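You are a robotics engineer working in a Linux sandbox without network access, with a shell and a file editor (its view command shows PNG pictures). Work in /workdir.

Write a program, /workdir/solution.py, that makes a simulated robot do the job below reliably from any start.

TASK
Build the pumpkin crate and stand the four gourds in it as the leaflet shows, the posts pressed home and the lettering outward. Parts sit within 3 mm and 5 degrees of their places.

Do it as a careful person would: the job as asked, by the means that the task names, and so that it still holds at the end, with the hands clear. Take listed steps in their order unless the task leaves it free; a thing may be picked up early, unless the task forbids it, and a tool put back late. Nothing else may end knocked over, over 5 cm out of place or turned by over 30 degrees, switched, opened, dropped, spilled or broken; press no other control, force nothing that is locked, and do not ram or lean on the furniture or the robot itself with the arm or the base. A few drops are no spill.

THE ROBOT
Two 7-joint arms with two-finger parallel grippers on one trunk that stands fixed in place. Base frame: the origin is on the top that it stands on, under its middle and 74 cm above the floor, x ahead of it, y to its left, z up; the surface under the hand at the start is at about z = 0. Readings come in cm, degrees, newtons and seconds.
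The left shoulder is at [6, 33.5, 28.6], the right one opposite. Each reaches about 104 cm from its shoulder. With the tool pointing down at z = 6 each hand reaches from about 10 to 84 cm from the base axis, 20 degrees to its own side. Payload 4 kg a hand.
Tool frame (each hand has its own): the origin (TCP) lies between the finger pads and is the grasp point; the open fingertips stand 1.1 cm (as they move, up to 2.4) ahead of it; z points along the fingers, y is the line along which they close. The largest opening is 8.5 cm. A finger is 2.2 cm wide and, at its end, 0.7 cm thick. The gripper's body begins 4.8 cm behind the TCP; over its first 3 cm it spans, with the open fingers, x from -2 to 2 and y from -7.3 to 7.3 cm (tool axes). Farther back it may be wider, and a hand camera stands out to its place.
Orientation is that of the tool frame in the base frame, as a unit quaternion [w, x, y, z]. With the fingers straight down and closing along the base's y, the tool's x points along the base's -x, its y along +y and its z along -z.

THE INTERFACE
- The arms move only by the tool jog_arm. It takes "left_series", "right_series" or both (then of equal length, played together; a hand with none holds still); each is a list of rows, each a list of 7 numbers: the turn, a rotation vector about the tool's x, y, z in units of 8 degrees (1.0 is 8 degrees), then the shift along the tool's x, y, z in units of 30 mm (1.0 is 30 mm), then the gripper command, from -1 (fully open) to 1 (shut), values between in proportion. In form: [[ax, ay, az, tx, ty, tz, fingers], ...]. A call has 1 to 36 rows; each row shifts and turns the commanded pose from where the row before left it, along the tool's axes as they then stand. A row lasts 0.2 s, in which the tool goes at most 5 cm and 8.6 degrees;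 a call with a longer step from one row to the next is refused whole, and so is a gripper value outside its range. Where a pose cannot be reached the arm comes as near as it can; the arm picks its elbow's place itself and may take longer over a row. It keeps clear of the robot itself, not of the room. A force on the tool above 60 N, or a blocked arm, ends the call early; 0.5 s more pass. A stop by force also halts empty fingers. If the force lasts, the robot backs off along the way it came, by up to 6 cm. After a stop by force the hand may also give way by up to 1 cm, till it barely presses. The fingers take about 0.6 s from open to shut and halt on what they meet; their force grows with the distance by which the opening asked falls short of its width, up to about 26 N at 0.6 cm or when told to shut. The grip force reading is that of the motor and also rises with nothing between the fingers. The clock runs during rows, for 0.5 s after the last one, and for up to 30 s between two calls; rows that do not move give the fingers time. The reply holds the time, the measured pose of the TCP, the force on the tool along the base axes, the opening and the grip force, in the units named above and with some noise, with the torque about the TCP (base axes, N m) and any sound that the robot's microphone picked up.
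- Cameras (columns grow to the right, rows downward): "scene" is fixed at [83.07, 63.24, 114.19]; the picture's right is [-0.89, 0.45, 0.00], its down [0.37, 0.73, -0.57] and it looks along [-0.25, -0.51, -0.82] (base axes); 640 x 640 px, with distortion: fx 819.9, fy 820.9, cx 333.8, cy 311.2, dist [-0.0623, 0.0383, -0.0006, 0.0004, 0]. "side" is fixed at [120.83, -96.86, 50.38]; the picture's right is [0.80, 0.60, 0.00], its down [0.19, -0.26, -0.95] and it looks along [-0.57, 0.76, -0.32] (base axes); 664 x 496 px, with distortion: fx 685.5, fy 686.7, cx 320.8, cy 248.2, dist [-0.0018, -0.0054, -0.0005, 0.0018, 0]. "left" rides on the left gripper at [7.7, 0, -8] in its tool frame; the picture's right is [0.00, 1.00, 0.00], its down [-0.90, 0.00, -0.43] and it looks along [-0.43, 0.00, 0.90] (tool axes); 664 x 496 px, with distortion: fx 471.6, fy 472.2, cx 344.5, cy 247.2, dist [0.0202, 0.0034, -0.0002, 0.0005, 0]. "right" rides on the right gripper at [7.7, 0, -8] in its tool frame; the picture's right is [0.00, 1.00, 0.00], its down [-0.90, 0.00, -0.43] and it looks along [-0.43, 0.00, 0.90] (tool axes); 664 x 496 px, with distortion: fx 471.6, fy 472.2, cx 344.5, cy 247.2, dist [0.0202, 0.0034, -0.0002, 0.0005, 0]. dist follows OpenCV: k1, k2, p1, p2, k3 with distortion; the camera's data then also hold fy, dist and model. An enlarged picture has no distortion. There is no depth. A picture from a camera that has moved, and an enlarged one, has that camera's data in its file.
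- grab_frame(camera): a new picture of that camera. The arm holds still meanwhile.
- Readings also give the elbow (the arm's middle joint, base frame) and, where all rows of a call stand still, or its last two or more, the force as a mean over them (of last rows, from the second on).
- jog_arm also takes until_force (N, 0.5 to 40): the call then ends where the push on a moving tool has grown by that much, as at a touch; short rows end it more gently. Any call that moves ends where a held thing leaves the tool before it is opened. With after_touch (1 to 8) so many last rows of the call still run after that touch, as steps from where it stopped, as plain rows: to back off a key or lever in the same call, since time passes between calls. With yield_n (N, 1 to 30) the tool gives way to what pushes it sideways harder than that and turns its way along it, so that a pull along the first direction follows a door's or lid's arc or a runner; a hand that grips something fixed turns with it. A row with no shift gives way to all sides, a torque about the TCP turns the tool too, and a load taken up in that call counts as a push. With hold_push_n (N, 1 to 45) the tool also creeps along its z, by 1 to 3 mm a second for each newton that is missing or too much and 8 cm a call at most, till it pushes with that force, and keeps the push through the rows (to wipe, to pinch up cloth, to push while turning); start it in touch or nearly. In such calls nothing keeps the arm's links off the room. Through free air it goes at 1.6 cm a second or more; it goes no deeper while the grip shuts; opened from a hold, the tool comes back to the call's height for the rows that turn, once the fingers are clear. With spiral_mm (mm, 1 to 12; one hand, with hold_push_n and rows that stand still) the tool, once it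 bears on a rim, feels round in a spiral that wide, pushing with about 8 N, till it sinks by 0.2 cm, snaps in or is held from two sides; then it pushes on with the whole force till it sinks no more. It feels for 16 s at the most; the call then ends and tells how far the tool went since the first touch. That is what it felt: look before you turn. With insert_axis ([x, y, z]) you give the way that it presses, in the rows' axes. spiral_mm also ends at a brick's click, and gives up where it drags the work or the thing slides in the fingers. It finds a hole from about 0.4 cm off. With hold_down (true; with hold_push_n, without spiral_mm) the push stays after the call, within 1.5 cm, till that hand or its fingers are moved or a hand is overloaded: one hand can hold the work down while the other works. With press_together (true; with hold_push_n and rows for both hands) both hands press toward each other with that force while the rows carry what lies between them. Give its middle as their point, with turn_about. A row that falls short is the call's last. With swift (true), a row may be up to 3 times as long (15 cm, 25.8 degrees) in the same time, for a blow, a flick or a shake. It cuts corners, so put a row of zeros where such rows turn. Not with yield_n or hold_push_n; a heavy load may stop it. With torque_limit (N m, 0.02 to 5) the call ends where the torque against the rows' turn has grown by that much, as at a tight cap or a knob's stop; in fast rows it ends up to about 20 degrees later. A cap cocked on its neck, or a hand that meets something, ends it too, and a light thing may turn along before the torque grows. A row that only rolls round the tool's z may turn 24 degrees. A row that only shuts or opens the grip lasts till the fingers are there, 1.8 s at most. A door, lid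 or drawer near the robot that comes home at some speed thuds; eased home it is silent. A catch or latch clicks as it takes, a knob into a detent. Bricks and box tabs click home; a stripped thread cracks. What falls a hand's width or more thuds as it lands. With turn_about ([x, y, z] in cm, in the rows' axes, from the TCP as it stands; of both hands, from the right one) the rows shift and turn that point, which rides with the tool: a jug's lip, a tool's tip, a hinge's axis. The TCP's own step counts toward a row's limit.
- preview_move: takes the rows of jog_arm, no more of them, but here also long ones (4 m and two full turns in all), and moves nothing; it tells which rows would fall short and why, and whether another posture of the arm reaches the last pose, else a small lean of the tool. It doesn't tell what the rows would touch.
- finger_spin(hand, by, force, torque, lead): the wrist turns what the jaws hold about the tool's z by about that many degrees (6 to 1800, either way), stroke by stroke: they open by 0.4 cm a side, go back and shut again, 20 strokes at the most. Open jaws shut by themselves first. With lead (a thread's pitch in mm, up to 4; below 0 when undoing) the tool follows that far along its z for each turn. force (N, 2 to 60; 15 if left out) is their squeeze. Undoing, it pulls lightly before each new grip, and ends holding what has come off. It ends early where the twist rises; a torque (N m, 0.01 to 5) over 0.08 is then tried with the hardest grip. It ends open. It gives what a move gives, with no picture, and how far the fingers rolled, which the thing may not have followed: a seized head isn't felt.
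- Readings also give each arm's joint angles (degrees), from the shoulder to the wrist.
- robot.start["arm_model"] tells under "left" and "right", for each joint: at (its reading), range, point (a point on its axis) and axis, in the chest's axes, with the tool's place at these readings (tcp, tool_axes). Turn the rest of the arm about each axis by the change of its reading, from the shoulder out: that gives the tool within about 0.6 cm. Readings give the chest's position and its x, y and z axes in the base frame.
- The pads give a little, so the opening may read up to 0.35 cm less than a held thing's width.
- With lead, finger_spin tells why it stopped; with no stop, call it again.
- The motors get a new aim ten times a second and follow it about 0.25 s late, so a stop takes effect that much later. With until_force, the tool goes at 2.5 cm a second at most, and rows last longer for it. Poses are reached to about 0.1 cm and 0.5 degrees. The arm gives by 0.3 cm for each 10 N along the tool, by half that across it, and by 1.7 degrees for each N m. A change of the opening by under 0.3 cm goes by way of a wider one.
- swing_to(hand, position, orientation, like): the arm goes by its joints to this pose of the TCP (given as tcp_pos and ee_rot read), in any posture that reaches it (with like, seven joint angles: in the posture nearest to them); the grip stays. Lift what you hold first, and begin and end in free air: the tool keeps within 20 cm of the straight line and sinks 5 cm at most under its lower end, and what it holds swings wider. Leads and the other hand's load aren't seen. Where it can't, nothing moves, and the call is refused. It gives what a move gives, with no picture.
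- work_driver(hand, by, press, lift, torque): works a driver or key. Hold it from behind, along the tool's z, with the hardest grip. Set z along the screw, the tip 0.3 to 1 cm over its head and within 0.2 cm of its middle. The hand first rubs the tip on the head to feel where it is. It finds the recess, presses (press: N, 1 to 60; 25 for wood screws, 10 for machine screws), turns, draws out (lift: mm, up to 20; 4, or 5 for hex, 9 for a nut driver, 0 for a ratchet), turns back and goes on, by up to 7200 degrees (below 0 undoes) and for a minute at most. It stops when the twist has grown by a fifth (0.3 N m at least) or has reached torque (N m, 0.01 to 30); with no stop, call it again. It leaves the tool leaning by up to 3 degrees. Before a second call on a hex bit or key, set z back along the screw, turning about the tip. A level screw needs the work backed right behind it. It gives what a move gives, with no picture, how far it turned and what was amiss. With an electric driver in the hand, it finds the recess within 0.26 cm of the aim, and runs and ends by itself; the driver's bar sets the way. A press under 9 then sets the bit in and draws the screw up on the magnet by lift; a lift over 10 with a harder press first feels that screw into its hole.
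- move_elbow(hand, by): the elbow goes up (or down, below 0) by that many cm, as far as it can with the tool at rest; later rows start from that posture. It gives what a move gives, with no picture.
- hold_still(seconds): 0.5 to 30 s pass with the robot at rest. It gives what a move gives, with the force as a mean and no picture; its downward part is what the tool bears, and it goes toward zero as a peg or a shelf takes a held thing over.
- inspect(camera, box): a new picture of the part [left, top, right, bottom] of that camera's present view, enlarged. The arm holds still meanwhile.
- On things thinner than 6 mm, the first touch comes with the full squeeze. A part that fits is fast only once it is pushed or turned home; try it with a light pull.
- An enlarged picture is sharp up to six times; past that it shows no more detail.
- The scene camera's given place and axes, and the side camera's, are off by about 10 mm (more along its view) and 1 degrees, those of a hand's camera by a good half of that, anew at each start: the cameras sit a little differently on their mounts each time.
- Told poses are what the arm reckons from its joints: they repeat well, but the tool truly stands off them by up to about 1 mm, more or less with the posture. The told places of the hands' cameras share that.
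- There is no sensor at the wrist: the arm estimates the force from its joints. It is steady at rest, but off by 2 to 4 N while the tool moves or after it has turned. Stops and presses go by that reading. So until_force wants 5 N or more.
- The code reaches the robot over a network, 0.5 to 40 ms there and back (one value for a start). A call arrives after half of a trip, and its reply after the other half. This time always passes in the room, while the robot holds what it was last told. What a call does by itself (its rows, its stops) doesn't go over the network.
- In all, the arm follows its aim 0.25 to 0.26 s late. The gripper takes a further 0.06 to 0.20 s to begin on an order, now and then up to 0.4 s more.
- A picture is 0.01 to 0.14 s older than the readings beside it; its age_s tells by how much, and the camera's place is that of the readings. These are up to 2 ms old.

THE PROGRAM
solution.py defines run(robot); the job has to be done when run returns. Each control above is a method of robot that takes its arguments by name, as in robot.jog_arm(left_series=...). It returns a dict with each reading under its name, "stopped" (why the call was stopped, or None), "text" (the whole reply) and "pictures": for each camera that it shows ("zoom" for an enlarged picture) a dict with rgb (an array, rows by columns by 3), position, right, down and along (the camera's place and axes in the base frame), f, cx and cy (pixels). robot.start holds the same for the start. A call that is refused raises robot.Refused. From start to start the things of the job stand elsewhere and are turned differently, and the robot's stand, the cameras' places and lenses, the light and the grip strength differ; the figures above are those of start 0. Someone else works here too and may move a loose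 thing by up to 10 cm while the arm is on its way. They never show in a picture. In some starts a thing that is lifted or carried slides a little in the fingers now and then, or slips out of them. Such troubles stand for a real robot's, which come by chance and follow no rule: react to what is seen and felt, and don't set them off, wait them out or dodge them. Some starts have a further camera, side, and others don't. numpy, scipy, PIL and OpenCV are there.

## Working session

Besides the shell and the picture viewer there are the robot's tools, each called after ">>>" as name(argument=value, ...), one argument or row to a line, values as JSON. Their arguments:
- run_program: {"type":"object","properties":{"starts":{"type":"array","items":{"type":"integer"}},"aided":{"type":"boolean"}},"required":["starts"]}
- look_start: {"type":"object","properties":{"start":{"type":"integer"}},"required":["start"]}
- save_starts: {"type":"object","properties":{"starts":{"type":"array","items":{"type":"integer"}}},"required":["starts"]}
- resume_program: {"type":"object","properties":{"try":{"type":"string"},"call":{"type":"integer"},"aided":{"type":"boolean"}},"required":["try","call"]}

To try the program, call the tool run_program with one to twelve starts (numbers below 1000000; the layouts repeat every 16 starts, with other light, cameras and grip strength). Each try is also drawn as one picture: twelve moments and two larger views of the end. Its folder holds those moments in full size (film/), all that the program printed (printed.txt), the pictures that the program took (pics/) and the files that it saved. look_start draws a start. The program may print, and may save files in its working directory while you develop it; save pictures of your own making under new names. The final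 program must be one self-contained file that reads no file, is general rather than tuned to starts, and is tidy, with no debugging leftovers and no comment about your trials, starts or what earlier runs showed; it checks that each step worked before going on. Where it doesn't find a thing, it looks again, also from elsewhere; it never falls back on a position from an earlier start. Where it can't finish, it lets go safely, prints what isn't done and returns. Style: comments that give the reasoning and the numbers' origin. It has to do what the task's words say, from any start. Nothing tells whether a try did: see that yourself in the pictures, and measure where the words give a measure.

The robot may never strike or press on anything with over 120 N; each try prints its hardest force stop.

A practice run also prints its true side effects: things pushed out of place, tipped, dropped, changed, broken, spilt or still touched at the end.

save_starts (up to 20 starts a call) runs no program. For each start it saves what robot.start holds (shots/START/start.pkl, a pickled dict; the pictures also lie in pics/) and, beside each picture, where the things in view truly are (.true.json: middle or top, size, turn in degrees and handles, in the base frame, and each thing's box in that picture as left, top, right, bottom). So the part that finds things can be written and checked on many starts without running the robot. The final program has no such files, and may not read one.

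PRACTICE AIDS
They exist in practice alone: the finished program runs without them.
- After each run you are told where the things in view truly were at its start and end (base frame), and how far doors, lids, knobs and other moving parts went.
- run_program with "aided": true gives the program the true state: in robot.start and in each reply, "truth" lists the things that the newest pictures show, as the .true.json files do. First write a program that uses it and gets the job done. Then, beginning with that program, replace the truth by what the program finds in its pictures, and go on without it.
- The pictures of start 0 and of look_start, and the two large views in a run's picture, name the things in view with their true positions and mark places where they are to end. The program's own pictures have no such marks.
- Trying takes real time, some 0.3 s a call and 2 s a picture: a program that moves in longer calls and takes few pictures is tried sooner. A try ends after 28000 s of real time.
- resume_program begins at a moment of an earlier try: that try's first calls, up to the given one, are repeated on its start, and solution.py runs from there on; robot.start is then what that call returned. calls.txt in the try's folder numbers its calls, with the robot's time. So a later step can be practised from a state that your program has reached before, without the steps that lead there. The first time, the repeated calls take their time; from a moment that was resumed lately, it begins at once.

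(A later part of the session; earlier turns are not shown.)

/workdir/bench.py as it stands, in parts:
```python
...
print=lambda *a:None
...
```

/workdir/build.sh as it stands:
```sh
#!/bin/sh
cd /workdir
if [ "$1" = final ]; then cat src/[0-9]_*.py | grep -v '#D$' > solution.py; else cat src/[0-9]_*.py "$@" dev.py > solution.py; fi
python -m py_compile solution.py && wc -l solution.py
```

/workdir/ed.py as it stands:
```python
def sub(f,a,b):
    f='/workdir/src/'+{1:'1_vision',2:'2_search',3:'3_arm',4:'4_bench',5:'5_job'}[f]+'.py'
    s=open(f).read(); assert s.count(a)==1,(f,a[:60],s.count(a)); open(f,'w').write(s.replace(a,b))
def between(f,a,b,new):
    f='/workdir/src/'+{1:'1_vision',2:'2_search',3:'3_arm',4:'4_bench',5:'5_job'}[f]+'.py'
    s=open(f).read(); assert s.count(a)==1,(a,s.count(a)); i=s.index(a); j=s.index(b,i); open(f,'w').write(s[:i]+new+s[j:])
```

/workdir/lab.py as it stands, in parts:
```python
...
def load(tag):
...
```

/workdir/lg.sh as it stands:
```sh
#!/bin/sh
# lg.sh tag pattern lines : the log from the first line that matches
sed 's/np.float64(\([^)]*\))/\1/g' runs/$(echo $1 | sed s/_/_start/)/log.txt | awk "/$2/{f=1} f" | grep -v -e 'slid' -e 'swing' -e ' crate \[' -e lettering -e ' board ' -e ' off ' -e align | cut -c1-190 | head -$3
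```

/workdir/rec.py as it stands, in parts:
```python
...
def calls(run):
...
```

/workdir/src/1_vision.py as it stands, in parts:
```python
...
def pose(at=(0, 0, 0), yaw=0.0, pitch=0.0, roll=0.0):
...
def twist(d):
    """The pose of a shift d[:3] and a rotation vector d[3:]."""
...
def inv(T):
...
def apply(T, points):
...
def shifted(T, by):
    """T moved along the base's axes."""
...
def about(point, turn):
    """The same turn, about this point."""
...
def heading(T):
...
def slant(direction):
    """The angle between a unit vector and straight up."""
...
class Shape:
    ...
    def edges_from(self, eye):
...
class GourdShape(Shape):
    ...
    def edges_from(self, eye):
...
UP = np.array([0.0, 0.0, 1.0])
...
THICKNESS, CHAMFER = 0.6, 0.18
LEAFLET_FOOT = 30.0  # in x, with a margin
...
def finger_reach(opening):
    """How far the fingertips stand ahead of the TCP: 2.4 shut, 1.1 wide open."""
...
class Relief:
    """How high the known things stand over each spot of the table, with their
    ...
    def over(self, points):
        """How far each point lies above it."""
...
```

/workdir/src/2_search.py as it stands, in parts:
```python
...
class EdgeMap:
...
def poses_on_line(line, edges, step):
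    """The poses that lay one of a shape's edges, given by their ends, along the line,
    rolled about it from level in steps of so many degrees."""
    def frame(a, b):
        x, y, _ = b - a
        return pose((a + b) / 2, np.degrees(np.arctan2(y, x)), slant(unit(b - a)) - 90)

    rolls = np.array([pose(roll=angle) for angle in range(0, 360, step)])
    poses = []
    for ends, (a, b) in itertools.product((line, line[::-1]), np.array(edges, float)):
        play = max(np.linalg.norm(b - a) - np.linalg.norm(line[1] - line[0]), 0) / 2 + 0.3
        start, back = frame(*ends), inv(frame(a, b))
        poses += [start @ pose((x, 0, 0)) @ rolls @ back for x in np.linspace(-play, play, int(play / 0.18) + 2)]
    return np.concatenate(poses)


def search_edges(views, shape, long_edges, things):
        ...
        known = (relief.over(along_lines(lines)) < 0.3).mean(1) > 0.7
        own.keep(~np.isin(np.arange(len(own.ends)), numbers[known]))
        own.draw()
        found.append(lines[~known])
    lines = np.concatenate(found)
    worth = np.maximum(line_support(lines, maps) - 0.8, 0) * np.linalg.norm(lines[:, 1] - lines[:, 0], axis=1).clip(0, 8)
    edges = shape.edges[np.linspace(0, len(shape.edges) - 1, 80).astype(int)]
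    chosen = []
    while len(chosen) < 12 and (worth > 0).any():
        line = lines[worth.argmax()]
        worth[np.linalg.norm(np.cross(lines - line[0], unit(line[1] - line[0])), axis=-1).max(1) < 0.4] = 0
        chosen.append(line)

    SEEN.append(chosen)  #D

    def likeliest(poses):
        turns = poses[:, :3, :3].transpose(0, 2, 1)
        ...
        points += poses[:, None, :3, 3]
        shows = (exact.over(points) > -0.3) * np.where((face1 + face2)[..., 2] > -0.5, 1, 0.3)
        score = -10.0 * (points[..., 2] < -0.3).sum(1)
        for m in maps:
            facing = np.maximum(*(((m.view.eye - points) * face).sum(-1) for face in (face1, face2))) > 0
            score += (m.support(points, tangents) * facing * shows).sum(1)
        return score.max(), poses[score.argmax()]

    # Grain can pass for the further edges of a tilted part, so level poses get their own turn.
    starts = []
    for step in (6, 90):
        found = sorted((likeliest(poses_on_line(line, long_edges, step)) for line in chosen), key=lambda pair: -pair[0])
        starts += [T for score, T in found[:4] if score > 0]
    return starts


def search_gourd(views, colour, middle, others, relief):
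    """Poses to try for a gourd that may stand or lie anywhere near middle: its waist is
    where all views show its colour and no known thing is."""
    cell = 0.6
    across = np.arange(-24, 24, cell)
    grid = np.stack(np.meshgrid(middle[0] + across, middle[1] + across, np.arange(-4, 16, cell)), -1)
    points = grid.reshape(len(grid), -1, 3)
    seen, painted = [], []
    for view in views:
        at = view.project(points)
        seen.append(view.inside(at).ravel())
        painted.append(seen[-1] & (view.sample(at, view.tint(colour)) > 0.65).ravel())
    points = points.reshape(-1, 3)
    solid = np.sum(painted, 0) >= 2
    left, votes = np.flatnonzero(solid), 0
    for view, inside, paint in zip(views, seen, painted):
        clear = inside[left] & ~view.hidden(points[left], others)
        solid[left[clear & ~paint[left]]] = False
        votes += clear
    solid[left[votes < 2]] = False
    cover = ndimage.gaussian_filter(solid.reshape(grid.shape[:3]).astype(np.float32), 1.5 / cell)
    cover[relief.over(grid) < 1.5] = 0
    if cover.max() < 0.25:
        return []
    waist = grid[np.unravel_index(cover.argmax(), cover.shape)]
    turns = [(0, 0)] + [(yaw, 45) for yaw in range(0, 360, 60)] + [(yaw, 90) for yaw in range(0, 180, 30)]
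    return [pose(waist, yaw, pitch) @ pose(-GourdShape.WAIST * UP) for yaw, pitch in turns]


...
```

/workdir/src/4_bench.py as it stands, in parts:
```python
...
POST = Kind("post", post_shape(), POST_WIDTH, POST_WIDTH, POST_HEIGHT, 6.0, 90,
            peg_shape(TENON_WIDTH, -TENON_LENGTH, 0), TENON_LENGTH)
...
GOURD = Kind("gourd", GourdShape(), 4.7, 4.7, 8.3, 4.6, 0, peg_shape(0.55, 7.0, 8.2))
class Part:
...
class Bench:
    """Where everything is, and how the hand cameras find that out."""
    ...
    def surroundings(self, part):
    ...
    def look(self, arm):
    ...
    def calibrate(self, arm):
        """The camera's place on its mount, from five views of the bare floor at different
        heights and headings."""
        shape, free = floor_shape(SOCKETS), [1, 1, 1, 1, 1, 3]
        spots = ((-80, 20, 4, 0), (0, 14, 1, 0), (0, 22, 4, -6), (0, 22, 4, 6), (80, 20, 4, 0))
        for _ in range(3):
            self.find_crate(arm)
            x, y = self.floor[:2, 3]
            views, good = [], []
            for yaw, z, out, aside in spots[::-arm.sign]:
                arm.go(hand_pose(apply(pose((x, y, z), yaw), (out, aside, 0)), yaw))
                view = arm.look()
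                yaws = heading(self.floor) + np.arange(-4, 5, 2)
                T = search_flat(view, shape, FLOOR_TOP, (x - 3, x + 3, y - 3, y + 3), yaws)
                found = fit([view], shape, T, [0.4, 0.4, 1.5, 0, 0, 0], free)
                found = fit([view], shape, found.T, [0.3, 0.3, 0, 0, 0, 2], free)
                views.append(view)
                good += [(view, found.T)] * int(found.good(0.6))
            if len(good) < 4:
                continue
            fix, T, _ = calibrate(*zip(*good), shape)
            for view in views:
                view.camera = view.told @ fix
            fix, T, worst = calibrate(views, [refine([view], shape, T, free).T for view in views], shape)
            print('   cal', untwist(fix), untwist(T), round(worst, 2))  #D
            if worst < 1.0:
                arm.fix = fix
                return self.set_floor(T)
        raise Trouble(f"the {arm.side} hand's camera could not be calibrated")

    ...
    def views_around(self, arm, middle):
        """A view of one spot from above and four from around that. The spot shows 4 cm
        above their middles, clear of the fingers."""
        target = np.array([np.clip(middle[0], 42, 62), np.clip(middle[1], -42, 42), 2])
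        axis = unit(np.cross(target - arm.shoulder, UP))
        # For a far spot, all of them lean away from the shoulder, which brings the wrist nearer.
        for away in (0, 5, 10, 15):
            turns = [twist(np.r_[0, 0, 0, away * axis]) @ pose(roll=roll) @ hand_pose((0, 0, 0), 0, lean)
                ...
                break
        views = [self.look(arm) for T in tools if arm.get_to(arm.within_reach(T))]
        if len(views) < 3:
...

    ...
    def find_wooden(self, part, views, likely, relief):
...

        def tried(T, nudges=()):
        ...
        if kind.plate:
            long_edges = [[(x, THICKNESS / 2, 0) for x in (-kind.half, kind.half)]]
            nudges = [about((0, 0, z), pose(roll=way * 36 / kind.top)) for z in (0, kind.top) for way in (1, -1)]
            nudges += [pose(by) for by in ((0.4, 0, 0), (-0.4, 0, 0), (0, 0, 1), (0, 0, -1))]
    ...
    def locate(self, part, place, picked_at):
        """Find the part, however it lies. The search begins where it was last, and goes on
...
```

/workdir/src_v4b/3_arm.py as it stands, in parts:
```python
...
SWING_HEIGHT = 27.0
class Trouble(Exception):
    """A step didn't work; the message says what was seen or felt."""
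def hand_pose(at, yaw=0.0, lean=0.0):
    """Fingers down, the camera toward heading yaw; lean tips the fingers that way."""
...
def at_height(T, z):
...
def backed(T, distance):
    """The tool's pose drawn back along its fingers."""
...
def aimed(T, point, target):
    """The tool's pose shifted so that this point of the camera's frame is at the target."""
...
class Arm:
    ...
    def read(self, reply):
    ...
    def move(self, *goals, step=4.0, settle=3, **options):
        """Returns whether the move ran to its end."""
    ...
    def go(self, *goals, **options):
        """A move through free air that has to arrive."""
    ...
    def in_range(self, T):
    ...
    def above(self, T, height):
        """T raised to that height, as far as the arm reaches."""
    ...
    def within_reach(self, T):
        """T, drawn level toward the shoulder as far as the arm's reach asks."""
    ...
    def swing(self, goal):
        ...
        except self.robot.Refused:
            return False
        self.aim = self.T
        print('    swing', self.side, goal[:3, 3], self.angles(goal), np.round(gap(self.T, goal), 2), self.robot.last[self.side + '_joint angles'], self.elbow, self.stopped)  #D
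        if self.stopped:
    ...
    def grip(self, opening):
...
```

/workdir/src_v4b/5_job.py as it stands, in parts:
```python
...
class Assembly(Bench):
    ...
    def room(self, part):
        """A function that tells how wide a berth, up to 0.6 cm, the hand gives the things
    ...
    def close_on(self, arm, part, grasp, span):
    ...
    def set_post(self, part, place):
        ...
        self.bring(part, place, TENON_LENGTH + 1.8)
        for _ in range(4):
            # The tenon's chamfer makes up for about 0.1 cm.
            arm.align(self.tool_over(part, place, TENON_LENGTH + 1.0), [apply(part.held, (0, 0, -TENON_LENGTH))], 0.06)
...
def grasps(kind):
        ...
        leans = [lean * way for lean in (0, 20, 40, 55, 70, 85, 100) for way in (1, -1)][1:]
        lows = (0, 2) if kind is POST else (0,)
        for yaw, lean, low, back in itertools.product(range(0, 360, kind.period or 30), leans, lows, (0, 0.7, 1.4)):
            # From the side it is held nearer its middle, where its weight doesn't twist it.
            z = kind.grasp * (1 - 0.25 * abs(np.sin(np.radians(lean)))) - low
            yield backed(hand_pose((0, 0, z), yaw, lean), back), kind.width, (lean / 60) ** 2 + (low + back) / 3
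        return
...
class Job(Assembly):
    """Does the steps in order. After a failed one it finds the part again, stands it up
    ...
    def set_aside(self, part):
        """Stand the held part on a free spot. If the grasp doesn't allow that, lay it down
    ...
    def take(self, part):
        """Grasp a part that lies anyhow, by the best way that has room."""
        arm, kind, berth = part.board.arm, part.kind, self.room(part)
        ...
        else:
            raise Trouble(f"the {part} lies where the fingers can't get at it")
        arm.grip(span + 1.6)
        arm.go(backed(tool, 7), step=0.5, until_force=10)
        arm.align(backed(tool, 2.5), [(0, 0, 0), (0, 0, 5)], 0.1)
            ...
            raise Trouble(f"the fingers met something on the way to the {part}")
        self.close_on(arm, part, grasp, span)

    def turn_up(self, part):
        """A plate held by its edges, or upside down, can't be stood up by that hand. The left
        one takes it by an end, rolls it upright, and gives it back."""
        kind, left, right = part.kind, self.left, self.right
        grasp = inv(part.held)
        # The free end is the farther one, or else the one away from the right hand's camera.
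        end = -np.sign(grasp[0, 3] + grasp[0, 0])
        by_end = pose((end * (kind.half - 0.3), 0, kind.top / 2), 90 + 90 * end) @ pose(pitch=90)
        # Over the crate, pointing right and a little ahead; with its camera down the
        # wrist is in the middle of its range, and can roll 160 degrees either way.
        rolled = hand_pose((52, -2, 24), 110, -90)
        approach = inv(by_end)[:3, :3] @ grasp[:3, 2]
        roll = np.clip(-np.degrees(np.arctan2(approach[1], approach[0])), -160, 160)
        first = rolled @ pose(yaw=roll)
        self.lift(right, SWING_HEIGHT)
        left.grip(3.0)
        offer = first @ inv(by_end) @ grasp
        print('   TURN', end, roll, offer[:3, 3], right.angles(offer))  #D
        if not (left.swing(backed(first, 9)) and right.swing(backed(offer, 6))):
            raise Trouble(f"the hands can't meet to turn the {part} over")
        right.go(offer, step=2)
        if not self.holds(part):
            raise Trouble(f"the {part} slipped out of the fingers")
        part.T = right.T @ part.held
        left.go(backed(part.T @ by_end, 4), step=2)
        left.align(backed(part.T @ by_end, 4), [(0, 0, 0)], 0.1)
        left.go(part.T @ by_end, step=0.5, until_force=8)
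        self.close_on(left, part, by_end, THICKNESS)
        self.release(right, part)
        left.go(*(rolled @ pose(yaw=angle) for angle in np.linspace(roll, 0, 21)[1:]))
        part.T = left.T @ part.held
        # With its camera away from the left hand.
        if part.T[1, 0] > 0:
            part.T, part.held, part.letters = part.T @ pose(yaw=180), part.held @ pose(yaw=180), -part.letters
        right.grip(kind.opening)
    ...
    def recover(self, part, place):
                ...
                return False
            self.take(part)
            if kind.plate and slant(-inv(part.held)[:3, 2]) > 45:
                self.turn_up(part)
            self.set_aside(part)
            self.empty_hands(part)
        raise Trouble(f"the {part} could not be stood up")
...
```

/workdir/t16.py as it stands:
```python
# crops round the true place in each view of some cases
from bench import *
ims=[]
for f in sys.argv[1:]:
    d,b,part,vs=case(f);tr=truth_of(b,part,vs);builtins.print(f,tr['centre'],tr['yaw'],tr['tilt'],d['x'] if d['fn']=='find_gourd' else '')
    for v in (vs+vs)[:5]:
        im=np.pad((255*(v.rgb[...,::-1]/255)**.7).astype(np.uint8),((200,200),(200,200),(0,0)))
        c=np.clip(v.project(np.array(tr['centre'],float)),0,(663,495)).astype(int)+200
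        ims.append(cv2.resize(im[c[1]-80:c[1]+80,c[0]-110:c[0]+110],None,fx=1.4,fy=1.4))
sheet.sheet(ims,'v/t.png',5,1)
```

```bash
cd /workdir; python - <<'E'
from ed import *
between(2,"    # Grain can pass for the further","def search_gourd",'''    def improved(T):
        """A short edge gives its direction only roughly, so poses round about are tried."""
        for size in (1, 1, 0.6, 0.6, 0.3):
            steps = size * scatter.normal(size=(120, 6)) * [0.3, 0.3, 0.4, 6, 5, 3]
            score, T = likeliest(np.array([T] + [T @ about(middle, twist(step)) for step in steps]))
        return score, T

    scatter, middle = np.random.default_rng(0), edges[:, :3].mean(0)
    # Stray edges can pass for those of a tilted part, so level poses get their own turn.
    tilted = [improved(likeliest(poses_on_line(line, long_edges, 10))[1]) for line in chosen]
    level = [likeliest(poses_on_line(line, long_edges, 90)) for line in chosen]
    return [T for found in (tilted, level) for score, T in sorted(found, key=lambda pair: -pair[0])[:4] if score > 0]


''')
sub(2,"while len(chosen) < 12","while len(chosen) < 14")
sub(4,"""            long_edges = [[(x, THICKNESS / 2, 0) for x in (-kind.half, kind.half)]]
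""","""            corner = (kind.half, THICKNESS / 2, 0)
            long_edges = [[corner, (x, THICKNESS / 2, z)] for x, z in ((-kind.half, 0), (kind.half, kind.top))]
""")
sub(2,"""        play = max(np.linalg.norm(b - a)""","""        play = max(np.linalg.norm(b - a)""")
E
export OMP_NUM_THREADS=1; time python bench.py $(cat set1.txt) | sed 's/.*01\([56]\)_start/\1_/'
```

```text
5_4/case265.pkl end panel  views 5/5 T miss   0.1 tilt   0 0.88  423  16s
5_4/case277.pkl end panel  views 5/5 T miss   0.1 tilt   1 0.80  481  16s
5_4/case288.pkl end panel  views 5/5 T miss   0.1 tilt 180 0.88  450  15s
5_4/case298.pkl end panel  views 5/5 T miss   0.2 tilt 180 0.83  551  17s
5_4/case308.pkl end panel  views 5/5 T miss   0.1 tilt   1 0.84  398  17s
5_6/case132.pkl post       views 5/5 T miss   0.6 tilt   0 0.92  939  15s
5_6/case166.pkl post       views 5/5 T miss   0.6 tilt 180 0.91  932  16s
5_6/case177.pkl post       views 5/5 T miss   0.6 tilt 180 0.93  953  15s
6_4/case212.pkl end panel  views 4/4 T miss   0.1 tilt 179 0.85  298  13s
6_4/case235.pkl end panel  views 4/4 T miss   0.1 tilt 180 0.83  392  14s
6_4/case248.pkl end panel  views 4/4 T miss   0.2 tilt 180 0.87  383  12s
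6_6/case135.pkl post       views 5/5 T miss   0.6 tilt 180 0.90 1005  14s
6_6/case147.pkl post       views 4/4 T miss   0.6 tilt   0 0.92  722  11s
6_6/case170.pkl post       views 5/5 T miss   0.6 tilt   0 0.89  959  15s
6_6/case284.pkl end panel  views 4/4 T miss   0.1 tilt 169 0.83  401  13s
6_6/case297.pkl end panel  views 4/4 T miss   0.1 tilt  11 0.81  430  13s
6_6/case311.pkl end panel  views 5/5 T miss   0.1 tilt  11 0.78  477  17s
6_6/case346.pkl end panel  views 4/5 T miss   3.8 tilt 100 0.55  160  16s
6_5/case418.pkl slat       views 4/4 T miss   0.0 tilt  91 0.88  486  18s
6_5/case448.pkl slat       views 5/5 T miss   0.0 tilt  89 0.85  637  21s
6_4/case408.pkl slat       views 4/4 T miss   0.2 tilt   5 0.90  520  16s
5_5/case070.pkl post       views 5/5 T miss   0.5 tilt  89 0.76  526  14s
real	2m52.268s
user	5m12.031s
sys	0m19.174s
```

```bash
cd /workdir; export OMP_NUM_THREADS=1; (python bench.py cases/*.pkl runs/015*/case*.pkl runs/016_start[457]/case*.pkl runs/016_start6/case{1,2,3}*.pkl > v/bench1.txt 2>&1 &) ; sleep 5; python - <<'E'
import rec
for tag in ('016_start6','016_start4'):
    C=rec.calls('/workdir/runs/'+tag);k=0
    for i,(n,name,kw,r) in enumerate(C):
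        if isinstance(r,str) and k<6:
            k+=1;print(tag,n,name,{a:([round(x,2) for x in b] if isinstance(b,list) else b) for a,b in kw.items()},r[:300]); print('   next',C[i+1][1],C[i+1][3]['text'][:300] if isinstance(C[i+1][3],dict) else '')
            for j in range(i-1,0,-1):
                if isinstance(C[j][3],dict) and 'right_joint angles' in C[j][3]: print('   from',C[j][3]['right_joint angles'],C[j][3]['left_joint angles']);break
E
```

```text
016_start6 140 swing_to {'hand': 'left', 'position': [40.58, 4.1, 23.66], 'orientation': [-0.11, 0.91, -0.01, 0.41], 'like': [-25.0, 50.0, -10.0, 110.0, -85.0, 80.0, 91.84]} REFUSED it found no way there; nothing moved
   next preview_move every row is in reach
   from [-44.8, 21.0, -35.2, 83.2, 10.3, 69.8, 9.8] [31.5, 35.0, -19.5, 65.3, 32.1, 81.1, -54.4]
016_start6 144 swing_to {'hand': 'left', 'position': [40.79, 20.8, 21.87], 'orientation': [0.21, 0.89, 0.05, 0.4], 'like': [-25.0, 50.0, -10.0, 110.0, -85.0, 80.0, 84.02]} REFUSED it found no way there; nothing moved
   next preview_move left hand would fall short: row 5, 6, 7 (row 5: joint 4 at its end (1 is at the shoulder); short by 2.3 cm and 5.0 degrees; no clear posture reaches the last pose from here; it does with the tool turned by [1.0, 14.0, -6.0] degrees about the base axes)
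   from [-44.8, 21.0, -35.2, 83.2, 10.2, 69.8, 9.9] [78.5, 22.7, 9.3, 116.8, 61.2, 55.3, -111.6]
016_start6 152 swing_to {'hand': 'left', 'position': [24.97, 4.95, 24.18], 'orientation': [-0.09, 0.91, -0.01, 0.4], 'like': [0.0, 15.0, 0.0, 90.0, 0.0, 70.0, -33.64]} REFUSED it found no way there; nothing moved
   next preview_move every row is in reach
   from [-44.8, 21.0, -35.2, 83.2, 10.2, 69.8, 9.9] [32.3, 20.0, -28.9, 89.6, 29.0, 76.5, -69.6]
016_start6 156 swing_to {'hand': 'left', 'position': [25.23, 21.59, 21.8], 'orientation': [0.23, 0.89, 0.05, 0.39], 'like': [-25.0, 50.0, -10.0, 110.0, -85.0, 80.0, 83.15]} REFUSED it found no way there; nothing moved
   next preview_move left hand would fall short: row 4, 5, 6, 7 (row 4: joint 4 at its end (1 is at the shoulder); short by 2.0 cm and 4.0 degrees; no clear posture reaches the last pose from here; it does with the tool turned by [16.0, 25.0, 5.0] degrees about the base axes)
   from [-44.8, 21.0, -35.2, 83.2, 10.2, 69.8, 9.9] [87.6, 18.5, -10.7, 121.3, 51.0, 72.5, -127.5]
016_start6 278 swing_to {'hand': 'right', 'position': [25.02, -24.7, 21.82], 'orientation': [-0.22, 0.89, -0.05, 0.4], 'like': [-25.0, 50.0, -10.0, 110.0, -85.0, 80.0, 96.45]} REFUSED it found no way there; nothing moved
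   next preview_move right hand would fall short: row 3, 4, 5 (row 3: joint 4 at its end (1 is at the shoulder); short by 3.0 cm and 6.0 degrees; no clear posture reaches the last pose from here)
   from [42.4, -2.8, 56.0, 123.6, -34.1, 53.8, 34.5] [-43.2, 20.4, -33.0, 83.4, 9.4, 69.5, 10.0]
016_start6 291 swing_to {'hand': 'right', 'position': [24.29, -37.48, 22.21], 'orientation': [-0.18, 0.89, -0.03, 0.41], 'like': [-25.0, 50.0, -10.0, 110.0, -85.0, 80.0, 94.43]} REFUSED it found no way there; nothing moved
   next preview_move right hand would fall short: row 4, 5 (row 4: joint 4 at its end (1 is at the shoulder); short by 3.2 cm and 6.0 degrees; no clear posture reaches the last pose from here; it does with the tool turned by [6.0, 8.0, 11.0] degrees about the base axes)
   from [61.3, -12.8, 86.6, 118.3, -16.8, 57.1, 36.3] [-43.2, 20.4, -33.0, 83.4, 9.4, 69.5, 10.0]
016_start4 69 swing_to {'hand': 'left', 'position': [29.03, 7.36, 21.85], 'orientation': [0.25, 0.89, 0.06, 0.38], 'like': [-25.0, 50.0, -10.0, 110.0, -85.0, 80.0, 82.06]} REFUSED it found no way there; nothing moved
   next preview_move left hand would fall short: row 6, 7 (row 6: joint 4 at its end (1 is at the shoulder); short by 0.9 cm and 2.0 degrees; no clear posture reaches the last pose from here; it does with the tool turned by [11.0, 4.0, 10.0] degrees about the base axes)
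   from [-44.8, 20.7, -35.2, 83.5, 10.2, 69.5, 9.7] [73.0, 32.5, -24.1, 95.7, 57.7, 80.7, -118.6]
016_start4 205 swing_to {'hand': 'right', 'position': [25.53, -17.12, 21.81], 'orientation': [-0.24, 0.89, -0.06, 0.39], 'like': [-25.0, 50.0, -10.0, 110.0, -85.0, 80.0, 97.34]} REFUSED it found no way there; nothing moved
   next preview_move right hand would fall short: row 3, 4, 5 (row 3: joint 4 at its end (1 is at the shoulder); short by 2.6 cm and 5.0 degrees; no clear posture reaches the last pose from here; it does with the tool turned by [-21.0, 9.0, -20.0] degrees about the base axes)
   from [-33.0, 2.3, -33.3, 121.6, -37.5, 47.9, 24.8] [-43.3, 20.5, -33.4, 83.4, 9.7, 69.7, 10.0]
016_start4 207 swing_to {'hand': 'right', 'position': [25.26, -0.53, 24.5], 'orientation': [0.09, 0.91, 0.01, 0.39], 'like': [0.0, 15.0, 0.0, 90.0, 0.0, 70.0, -33.86]} REFUSED it found no way there; nothing moved
   next preview_move every row is in reach
   from [-33.0, 2.3, -33.3, 121.6, -37.5, 47.9, 24.8] [-43.3, 20.5, -33.4, 83.4, 9.7, 69.7, 10.0]
016_start4 217 swing_to {'hand': 'right', 'position': [26.48, -0.98, 21.96], 'orientation': [-0.26, 0.89, -0.07, 0.37], 'like': [-25.0, 50.0, -10.0, 110.0, -85.0, 80.0, 98.56]} REFUSED it found no way there; nothing moved
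   next preview_move right hand would fall short: row 4, 5 (row 4: joint 4 at its end (1 is at the shoulder); short by 1.8 cm and 4.0 degrees; no clear posture reaches the last pose from here; it does with the tool turned by [1.0, -13.0, -8.0] degrees about the base axes)
   from [13.9, 10.0, -14.7, 114.6, -33.7, 34.5, -2.7] [-43.3, 20.5, -33.3, 83.4, 9.7, 69.6, 10.0]
016_start4 228 swing_to {'hand': 'right', 'position': [40.79, -20.8, 21.87], 'orientation': [-0.21, 0.89, -0.05, 0.4], 'like': [-25.0, 50.0, -10.0, 110.0, -85.0, 80.0, 95.98]} REFUSED it found no way there; nothing moved
   next preview_move right hand would fall short: row 4, 5 (row 4: joint 4 at its end (1 is at the shoulder); short by 0.4 cm and 1.0 degrees; no clear posture reaches the last pose from here; it does with the tool turned by [-8.0, 12.0, -3.0] degrees about the base axes)
   from [-29.5, 22.1, -36.7, 97.9, -14.9, 46.9, 7.1] [-43.3, 20.5, -33.3, 83.4, 9.7, 69.6, 10.0]
016_start4 230 swing_to {'hand': 'right', 'position': [40.58, -4.1, 23.66], 'orientation': [0.11, 0.91, 0.01, 0.41], 'like': [-25.0, 50.0, -10.0, 110.0, -85.0, 80.0, 88.16]} REFUSED it found no way there; nothing moved
   next preview_move every row is in reach
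   from [-29.5, 22.1, -36.7, 97.9, -14.9, 46.9, 7.1] [-43.3, 20.5, -33.3, 83.4, 9.7, 69.6, 10.0]
```

```bash
cd /workdir; python - <<'E'
from ed import *
between(4,"        # For a far spot, all of them lean","        views = [self.look(arm) for T in tools",'''
        def spread(away):
            turns = (twist(np.r_[0, 0, 0, away * axis]) @ pose(roll=roll) @ hand_pose((0, 0, 0), 0, lean)
                     for lean, roll in ((19, 0), (3, 19), (35, 19), (35, -19), (3, -19)))
            tools = (aimed(turn, (0, -4, 38), target) for turn in turns)
            return [T for T in tools if arm.in_range(T) and T[0, 3] > LEAFLET_FOOT - 2]

        # Leaning all of them away from the shoulder brings the wrist nearer, and the other way round.
        tools = max(map(spread, (0, 5, -5, 10, -10, 15, -15)), key=len)
''')
sub(4,"if arm.get_to(arm.within_reach(T))]","if arm.get_to(T)]")
E
cat > t20.py <<'E'
from lab import *
class A(Arm):
    def __init__(s,side): s.side=side;s.sign=1 if side=='left' else -1;s.shoulder=np.array([6,33.5*s.sign,28.6])
    def get_to(s,T): s.l.append(T);return True
b=Bench.__new__(Bench);b.look=lambda a:0
a=A('right')
for x in (42,50,56,62):
  for y in (-42,-30,-15,0,12,25):
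    a.l=[]
    try: b.views_around(a,(x,y,0))
    except Trouble: pass
    print(x,y,len(a.l),[ (int(T[0,3]),int(T[2,3]),int(slant(-T[:3,2]))) for T in a.l])
E
python t20.py
```

```text
42 -42 5 [(40, 30, 14), (47, 28, 20), (32, 27, 35), (32, 27, 34), (47, 28, 17)]
42 -30 5 [(40, 30, 14), (47, 28, 18), (32, 27, 34), (32, 27, 35), (47, 28, 19)]
42 -15 5 [(42, 30, 11), (49, 28, 15), (34, 28, 29), (33, 27, 33), (49, 26, 24)]
42 0 5 [(37, 30, 18), (45, 28, 19), (30, 26, 39), (30, 26, 39), (45, 28, 19)]
42 12 4 [(37, 30, 18), (45, 28, 19), (30, 26, 39), (30, 26, 39)]
42 25 3 [(37, 30, 18), (45, 28, 19), (30, 26, 39)]
50 -42 5 [(45, 30, 18), (53, 28, 19), (38, 26, 39), (38, 26, 39), (53, 28, 19)]
50 -30 5 [(45, 30, 18), (53, 28, 19), (38, 26, 39), (38, 26, 39), (53, 28, 19)]
50 -15 5 [(47, 30, 14), (55, 28, 17), (40, 27, 34), (40, 26, 36), (55, 27, 20)]
50 0 4 [(45, 30, 18), (53, 28, 19), (38, 26, 39), (38, 26, 39)]
50 12 4 [(45, 30, 18), (53, 28, 19), (38, 26, 39), (38, 26, 39)]
50 25 4 [(41, 28, 30), (49, 26, 33), (34, 21, 52), (34, 25, 44)]
56 -42 5 [(51, 30, 18), (59, 28, 19), (44, 26, 39), (44, 26, 39), (59, 28, 19)]
56 -30 5 [(51, 30, 18), (59, 28, 19), (44, 26, 39), (44, 26, 39), (59, 28, 19)]
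56 -15 5 [(51, 30, 18), (59, 28, 19), (44, 26, 39), (44, 26, 39), (59, 28, 19)]
56 0 4 [(51, 30, 18), (59, 28, 19), (44, 26, 39), (44, 26, 39)]
56 12 4 [(51, 30, 18), (59, 28, 19), (44, 26, 39), (44, 26, 39)]
56 25 4 [(47, 28, 30), (55, 26, 32), (40, 21, 53), (40, 25, 45)]
62 -42 5 [(57, 30, 18), (65, 28, 19), (50, 26, 39), (50, 26, 39), (65, 28, 19)]
62 -30 5 [(57, 30, 18), (65, 28, 19), (50, 26, 39), (50, 26, 39), (65, 28, 19)]
62 -15 5 [(55, 29, 23), (63, 28, 21), (48, 25, 44), (48, 25, 42), (63, 29, 19)]
62 0 4 [(57, 30, 18), (65, 28, 19), (50, 26, 39), (50, 26, 39)]
62 12 4 [(57, 30, 18), (65, 28, 19), (50, 26, 39), (50, 26, 39)]
62 25 4 [(52, 28, 31), (60, 26, 32), (46, 21, 53), (45, 25, 45)]
```

```bash
cd /workdir; python t16.py runs/016_start7/case096.pkl runs/016_start4/case744.pkl; cat v/bench1.txt | wc -l
```

```text
runs/016_start7/case096.pkl [48.7, -17.0, 1.1] -92.0 90 
runs/016_start4/case744.pkl [49.4, 16.8, 2.3] -108.0 105 [48.52 17.22  2.23]
2
```

View /workdir/v/t.png

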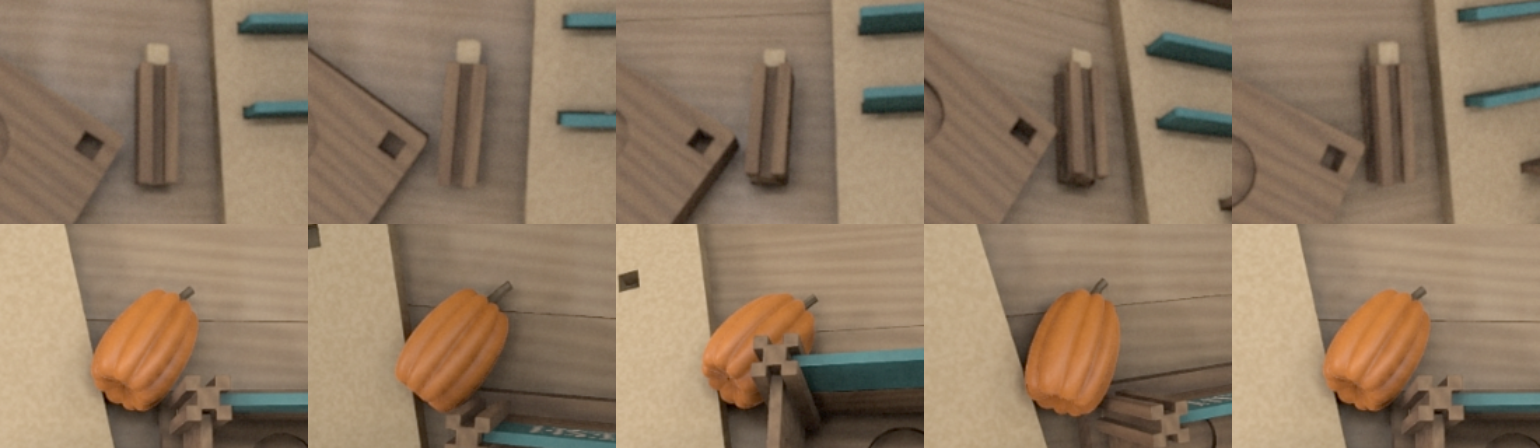

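```bash
cd /workdir; python - <<'E'
from ed import *
sub(5,"""        lows = (0, 2) if kind is POST else (0,)
        for yaw, lean, low, back in itertools.product(range(0, 360, kind.period or 30), leans, lows, (0, 0.7, 1.4)):
""","""        lows = (0, -1.2, 1.6, 3.2) if kind is POST else (0, -1)
        for yaw, lean, low, back in itertools.product(range(0, 360, kind.period or 20), leans, lows, (0, 0.7, 1.4)):
""")
sub(5,"(lean / 60) ** 2 + (low + back) / 3","(lean / 60) ** 2 + (abs(low) + back) / 3")
sub(5,'''        """Grasp a part that lies anyhow, by the best way that has room."""''','''        """Grasp a part that lies anyhow, by the best way that has room; returns whether there is one."""''')
sub(5,'''        else:
            raise Trouble(f"the {part} lies where the fingers can't get at it")
''','''        else:
            return False
''')
sub(5,'''        self.close_on(arm, part, grasp, span)

''','''        self.close_on(arm, part, grasp, span)
        return True

    def drag(self, part):
        """Press on a part that the fingers can't get round, and slide it to where there is more room."""
        arm, kind, berth = part.board.arm, part.kind, self.room(part)
        solid, near = (Relief(self.surroundings(part), margin) for margin in (0, 3))
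        middle = apply(part.T, kind.middle)
        body = apply(part.T, kind.shape.edges_from(apply(inv(part.T), middle + 50 * UP))[:, :3])
        limit = min(solid.over(body).min(), 0) - 0.2  # its pose is a little off
        ways = []
        for angle, length, yaw in itertools.product(range(0, 360, 15), (2, 4, 6), (0, 45, -45, 90, -90)):
            way = apply(pose(yaw=angle), (length, 0, 0))
            tips = backed(hand_pose(middle + kind.width / 2 * UP, yaw), finger_reach(0))
            if LEAFLET_FOOT + 5 < (middle + way)[0] < 63 and arm.in_range(at_height(tips, 20)):
                if solid.over(body + np.linspace(0, 1, 8)[:, None, None] * way).min() > limit:
                    crowding = (near.over(body + way) < -0.4).mean()
                    ways.append((crowding + length / 100 + abs(yaw) / 900, tips, way))
        for _, tips, way in sorted(ways, key=lambda way: way[0]):
            if all(berth(shifted(tips, t * way), 0) for t in (0, 0.5, 1)):
                break
        else:
            raise Trouble(f"the {part} lies where the fingers can't get at it")
        print('   DRAG', len(ways), _, tips[:3, 3], heading(tips), way)  #D
        if not arm.get_to(arm.above(tips, SWING_HEIGHT)):
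            raise Trouble(f"the {arm.side} hand can't get over the {part}")
        arm.grip(0)
        arm.go(shifted(tips, (0, 0, 5)), step=1)
        if not arm.move(shifted(tips, (0, 0, -0.5)), step=0.2, settle=0, until_force=6):
            arm.move(shifted(arm.aim, way), step=0.3, hold_push_n=8)
            arm.aim = arm.T
            part.T = shifted(part.T, way)
        print('   dragged', arm.T[:3, 3], arm.force, arm.stopped)  #D
        arm.go(arm.above(arm.aim, 20), step=1)

''')
sub(5,'''            self.take(part)
            if kind.plate and slant(-inv(part.held)[:3, 2]) > 45:
                self.turn_up(part)
            self.set_aside(part)
''','''            if self.take(part):
                if kind.plate and slant(-inv(part.held)[:3, 2]) > 45:
                    self.turn_up(part)
                self.set_aside(part)
            else:
                self.drag(part)
''')
sub(5,"        for _ in range(3):\n            self.locate(","        for _ in range(4):\n            self.locate(")
E
cat > mkresume.py <<'E'
# python mkresume.py runs/016_start7/case096.pkl [go_on] : writes res.py, which restores the state of that search
import sys,pickle,base64,re,os
f=sys.argv[1];d=pickle.load(open(f,'rb'));log=open(os.path.dirname(f)+'/log.txt').read()
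cal=[[float(x) for x in m.split()] for m in re.findall(r'cal \[([-\d. ]+)\] \[',log)]
L=lambda T:None if T is None else T.tolist()
st=dict(floor=L(d['floor']),boards=[L(b) for b in d['boards']],parts=[(n,c,L(T),L(pl),int(le)) for n,c,T,pl,le in d['parts']],k=d['k'],cal=cal)
open('res.py','w').write('''

_st = %r
def _resume(self):
    A = lambda T: None if T is None else np.array(T)
    self.left.fix, self.right.fix = (twist(np.array(c)) for c in _st['cal'])
    self.floor = A(_st['floor'])
    for b, T in zip(self.boards, _st['boards']): b.T = A(T)
    self.parts += [Part(GOURD, self.boards[0], None) for _ in range(4)]
    for p, (n, c, T, pl, le) in zip(self.parts, _st['parts']): p.colour, p.T, p.place, p.letters = c, A(T), A(pl), le
_install = Job.install
def _install_resumed(self, part, place, disturbed=False):
    if _st['todo']:
        _st['todo'].pop(0)
        if _st['todo']: return
        _install(self, self.parts[_st['k']], place, True)
        if not %r: raise Trouble('stopped on purpose')
        return
    _install(self, part, place, disturbed)
_st['todo'] = [p for p in _st['parts'] if p[3] is not None] + [0]
_waiting = Job.waiting
Job.waiting = lambda self, *a: _waiting(self, *a) or ([None] if _st['todo'] else [])
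_watch = Job.watch
Job.watch = lambda self, p: None if _st['todo'] else _watch(self, p)
Job.survey, Job.install = _resume, _install_resumed
''' % (st,len(sys.argv)>2))
E
python mkresume.py runs/016_start4/case744.pkl; ./build.sh res.py; grep -n -E '^ *74[0-9]' runs/016_start4/calls.txt | cut -c1-150; grep -E '^ *9[0-9]' runs/016_start7/calls.txt | cut -c1-150;  cat v/bench1.txt | wc -l
```

```text
2275 solution.py
740:740 1699.5 s swing_to
741:741 1704.2 s move_elbow
742:742 1704.3 s grab_frame
743:743 1704.3 s preview_move
744:744 1712.1 s swing_to
745:745 1712.1 s grab_frame
746:746 1726.4 s swing_to
747:747 1728.0 s jog_arm
748:748 1728.7 s jog_arm
749:749 1729.5 s swing_to
90 195.1 s swing_to
91 195.1 s grab_frame
92 205.8 s swing_to
93 208.0 s move_elbow
94 208.0 s grab_frame
95 217.2 s swing_to
96 217.2 s grab_frame
97 227.7 s swing_to
98 229.1 s jog_arm
99 229.8 s jog_arm
8
```

```bash
cd /workdir; python mkresume.py runs/016_start7/case096.pkl; ./build.sh res.py; ls runs | tail -5
```

```text
2275 solution.py
015_start7
016_start4
016_start5
016_start6
016_start7
```

>>> resume_program(
  try="016_start7",
  call=97,
  aided=true,
)

```text
start 7: the program ran to its end; ended at 498 s after 115 calls; force stops 0; side effects: none; picture: runs/017_start7/film.png
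truly, at the start (base frame, cm): crate floor middle [47.3, -1.7, 0.9], turned 57.0 degrees; plain slat middle [64.0, -30.9, 2.0], turned 92.0 degrees; lettered slat middle [54.0, -31.3, 2.0], turned 92.0 degrees; crate end panel middle [44.0, -31.6, 3.5], turned 92.0 degrees; plain slat middle [59.0, -31.1, 2.0], turned 92.0 degrees; lettered slat middle [49.0, -31.4, 2.0], turned 92.0 degrees; crate end panel middle [39.0, -31.7, 3.5], turned 92.0 degrees; resin gourd middle [48.7, 20.0, 6.0], turned 84.0 degrees; resin gourd middle [49.7, 29.0, 6.0], turned 154.0 degrees; resin gourd middle [40.3, 21.0, 6.0], turned -136.0 degrees; resin gourd middle [41.2, 29.9, 6.0], turned -66.0 degrees; grooved corner post middle [63.2, 18.6, 4.6], turned 84.0 degrees; grooved corner post middle [64.1, 27.6, 4.6], turned 84.0 degrees; grooved corner post middle [56.7, 19.3, 4.6], turned 84.0 degrees; grooved corner post middle [57.6, 28.2, 4.6], turned 84.0 degrees; crate post board middle [51.7, 24.3, 0.9], turned 84.0 degrees
truly, at the end (base frame, cm): crate floor middle [47.3, -1.7, 0.9], turned 57.0 degrees; plain slat middle [64.0, -30.9, 2.0], turned 92.0 degrees; lettered slat middle [54.0, -31.3, 2.0], turned 92.0 degrees; crate end panel middle [44.0, -31.6, 3.5], turned 92.0 degrees; plain slat middle [59.0, -31.1, 2.0], turned 92.0 degrees; lettered slat middle [49.0, -31.4, 2.0], turned 92.0 degrees; crate end panel middle [39.0, -31.7, 3.5], turned 92.0 degrees; resin gourd middle [48.7, 20.1, 6.0], turned 84.0 degrees; resin gourd middle [49.7, 29.0, 6.0], turned 154.0 degrees; resin gourd middle [40.3, 21.0, 6.0], turned -136.0 degrees; resin gourd middle [41.2, 29.9, 6.0], turned -66.0 degrees; grooved corner post middle [63.2, 18.6, 4.6], turned 84.0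 degrees; grooved corner post middle [64.1, 27.6, 4.6], turned 84.0 degrees; grooved corner post middle [46.8, -13.1, 4.6], turned -33.0 degrees; grooved corner post middle [57.6, 28.2, 4.6], turned 84.0 degrees; slotted slat board middle [51.5, -31.3, 0.8], turned 92.0 degrees
Not done: stopped on purpose. Not in place: post, post, post, post, end panel, end panel, slat, slat, teal slat, teal slat, orange gourd, orange gourd, green gourd, green gourd.
```

```bash
cd /workdir; ./lg.sh 017_7 . 50; cat v/bench1.txt | sed 's/.*01\([56]\)_start/\1_/' | head -30; python mkresume.py runs/016_start4/case744.pkl go; ./build.sh res.py
```

```text
[20]    TRUTH miss [-0.05 -0.03 -0.06] tilt 90
[20]    LOCATE post [ 48.06 -17.01   1.06] at [ 48.05 -17.01   1.04] tilt 90 0.71 528
[20]    evidence [(0.77, 0.0), (0.19, -0.0)]
[21]    ways 0
[21]    DRAG 130 0.2289763779527559 [ 48.05 -17.01   4.54] 0.0 [3.86 1.04 0.  ]
[26]    dragged [ 51.75 -16.49   4.59] [-4.8 -0.5  8.4] None
[46]    TRUTH miss [-1.24  0.04 -0.05] tilt 90
[46]    LOCATE post [ 51.91 -15.97   1.04] at [ 51.26 -16.58   1.05] tilt 90 0.74 531
[46]    evidence [(0.14, -0.0), (0.83, 0.0)]
[47]    ways 6
[47]    TAKE 2.26 [-0.   -1.39  4.63] lean 85 2.2 tool [ 50.04 -16.51   2.44] [-181.45    0.01    4.91    0.  ] 0.3
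[54]    at [-0.1  -0.02  0.1   0.04 -0.02 -0.07] [0.6 2.2 3.6] None
[55]    grip 2.21 [1.3 2.2 5.3]
[62]    ASIDE [53.2  38.94  1.23] 0.2 0.033791355210155416 2.21 [-1.   0.6  1.6]
[85]    TRUTH miss [-0.04  0.02 -0.05] tilt 0
[85]    LOCATE post [53.19 38.94  4.63] at [53.16 39.02  4.55] tilt 0 0.86 1015
[85]    evidence [(0.5, 1.0), (0.48, -1.0)]
[86]    room [0.6, 0.6, 0.6]
[86] POST [-9.8 -5.8] 0
[89]    fit post [ 0.    0.    0.    0.    0.   -0.62] 0.91 128
[89]    room [0.6, 0.6, 0.6]
[92]    fit post [-0.04  0.    0.    0.    0.   -0.1 ] 0.9 96
[93]    grip 2.21 [-0.4 -0.2 -0.7]
[94]    fit post [ 0.03  0.    0.02  0.01 -0.19 -0.62] 0.8 51
[100]    fit post [-0.02 -0.   -0.02 -0.   -0.03  0.11] 0.88 56
[103]    fit post [-0.03  0.   -0.06 -0.   -0.2  -0.03] 0.84 54
[105]     lower [ 0.01 -0.01 -0.04  0.   -0.11  0.28] [ 1.3 -0.7 -0.4] True snap
[108]    fit post [-0.03 -0.04 -0.12 -0.15  0.02  0.21] 0.85 120
[108] Not done: stopped on purpose. Not in place: post, post, post, post, end panel, end panel, slat, slat, teal slat, teal slat, orange gourd, orange gourd, green gourd, green gourd.
[115] real time 283
cases/014_0_258.pkl       slat       views -1/5 ? miss   1.2 tilt  90 0.80  491  22s
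cases/014_0_268.pkl       slat       views -1/5 ? miss   0.2 tilt  90 0.83  528  21s
cases/014_0_279.pkl       slat       views -1/5 ? miss   1.2 tilt  90 0.82  501  24s
cases/014_0_290.pkl       slat       views -1/5 ? miss  12.1 tilt   2 0.39  174  23s
cases/014_0_302.pkl       slat       views -1/5 ? miss  15.8 tilt  90 0.76  278  21s
cases/014_0_322.pkl       slat       views -1/5 ? miss   1.2 tilt  90 0.81  495  23s
cases/014_0_333.pkl       slat       views -1/5 ? miss   0.8 tilt  90 0.82  502  22s
cases/014_0_344.pkl       slat       views -1/5 ? miss   1.2 tilt  10 0.31  186  22s
cases/014_0_355.pkl       slat       views -1/5 ? miss  15.9 tilt  91 0.80  296  23s
cases/014_0_366.pkl       slat       views -1/5 ? miss   0.0 tilt  90 0.81  508  24s
cases/014_0_376.pkl       slat       views -1/5 ? miss   1.2 tilt  90 0.84  517  22s
cases/014_0_396.pkl       slat       views -1/5 ? miss   0.0 tilt  90 0.84  517  22s
cases/014_0_452.pkl       slat       views -1/5 ? miss   0.0 tilt   1 0.90  647   5s
cases/014_3_294.pkl       teal slat  views -1/5 ? miss   0.0 tilt  89 0.97  568  27s
cases/014_3_327.pkl       teal slat  views -1/5 ? miss  27.7 tilt  88 0.96  589  27s
cases/014_3_337.pkl       teal slat  views -1/5 ? miss   0.0 tilt  89 0.96  646  27s
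cases/014_3_348.pkl       teal slat  views -1/5 ? miss   0.0 tilt  92 0.99  575  24s
cases/014_3_379.pkl       teal slat  views -1/5 ? miss   0.0 tilt  88 0.95  621   5s
cases/014_3_438.pkl       teal slat  views -1/5 ? miss   0.0 tilt   0 0.93  677   5s
5_4/case074.pkl post       views 5/5 T miss   0.6 tilt  90 0.87  679  18s
5_4/case111.pkl post       views 5/5 T miss   0.6 tilt   0 0.89  864   3s
5_4/case265.pkl end panel  views 5/5 T miss   0.1 tilt   0 0.88  423  20s
5_4/case277.pkl end panel  views 5/5 T miss   0.1 tilt   1 0.80  481  16s
5_4/case288.pkl end panel  views 5/5 T miss   0.1 tilt 180 0.88  450  15s
5_4/case298.pkl end panel  views 5/5 T miss   0.2 tilt 180 0.83  551  18s
5_4/case308.pkl end panel  views 5/5 T miss   0.1 tilt   1 0.84  398  19s
5_4/case338.pkl end panel  views 5/5 T miss   0.1 tilt   0 0.84  414  19s
5_4/case350.pkl end panel  views 5/5 T miss  24.0 tilt   1 0.40  208  17s
5_4/case361.pkl end panel  views 5/5 T miss   0.2 tilt 180 0.77  478  15s
5_4/case372.pkl end panel  views 5/5 T miss   0.1 tilt   1 0.79  353  17s
2275 solution.py
```

>>> resume_program(
  try="016_start4",
  call=746,
  aided=true,
)

```text
start 4: the program ran to its end; ended at 2184 s after 209 calls; force stops 0; side effects: none; picture: runs/018_start4/film.png
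truly, at the start (base frame, cm): crate floor middle [39.2, 4.6, 0.9], turned 90.0 degrees; plain slat middle [59.9, -25.8, 2.0], turned 91.0 degrees; lettered slat middle [49.9, -25.9, 2.0], turned 91.0 degrees; crate end panel middle [39.9, -26.1, 3.5], turned 91.0 degrees; plain slat middle [54.9, -25.9, 2.0], turned 91.0 degrees; lettered slat middle [44.9, -26.0, 2.0], turned 91.0 degrees; crate end panel middle [34.9, -26.1, 3.5], turned 91.0 degrees; resin gourd middle [46.8, 25.0, 6.0], turned 102.0 degrees; resin gourd middle [44.9, 33.9, 6.0], turned 172.0 degrees; resin gourd middle [38.5, 23.3, 6.0], turned -118.0 degrees; resin gourd middle [36.6, 32.1, 6.0], turned -48.0 degrees; grooved corner post middle [61.0, 28.1, 4.6], turned 102.0 degrees; grooved corner post middle [59.1, 36.9, 4.6], turned 102.0 degrees; grooved corner post middle [54.6, 26.8, 4.6], turned 102.0 degrees; grooved corner post middle [52.7, 35.6, 4.6], turned 102.0 degrees; crate post board middle [48.3, 30.0, 0.9], turned 102.0 degrees
truly, at the end (base frame, cm): crate floor middle [38.6, 4.7, 0.9], turned 89.0 degrees; plain slat middle [58.6, -25.8, 2.0], turned 91.0 degrees; lettered slat middle [48.8, -26.0, 2.0], turned 91.0 degrees; crate end panel middle [38.9, 14.5, 4.8], turned 178.0 degrees; plain slat middle [53.9, -25.8, 2.0], turned 91.0 degrees; lettered slat middle [43.9, -26.1, 2.0], turned 91.0 degrees; crate end panel middle [53.5, -11.4, 0.3], turned -8.0 degrees; resin gourd middle [35.8, 0.4, 5.5], turned 101.0 degrees; resin gourd middle [41.3, 0.4, 5.5], turned -127.0 degrees; resin gourd middle [36.0, 9.2, 5.5], turned -119.0 degrees; resin gourd middle [41.4, 9.0, 5.5], turned -49.0 degrees; grooved corner post middle [44.6, 14.4, 4.6], turned 89.0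 degrees; grooved corner post middle [33.0, 14.6, 4.6], turned 89.0 degrees; grooved corner post middle [44.2, -5.2, 4.6], turned 89.0 degrees; grooved corner post middle [32.6, -5.0, 4.6], turned 89.0 degrees; crate post board middle [48.3, 30.0, 0.9], turned 102.0 degrees
Done: the crate is built and the gourds stand in it.
```

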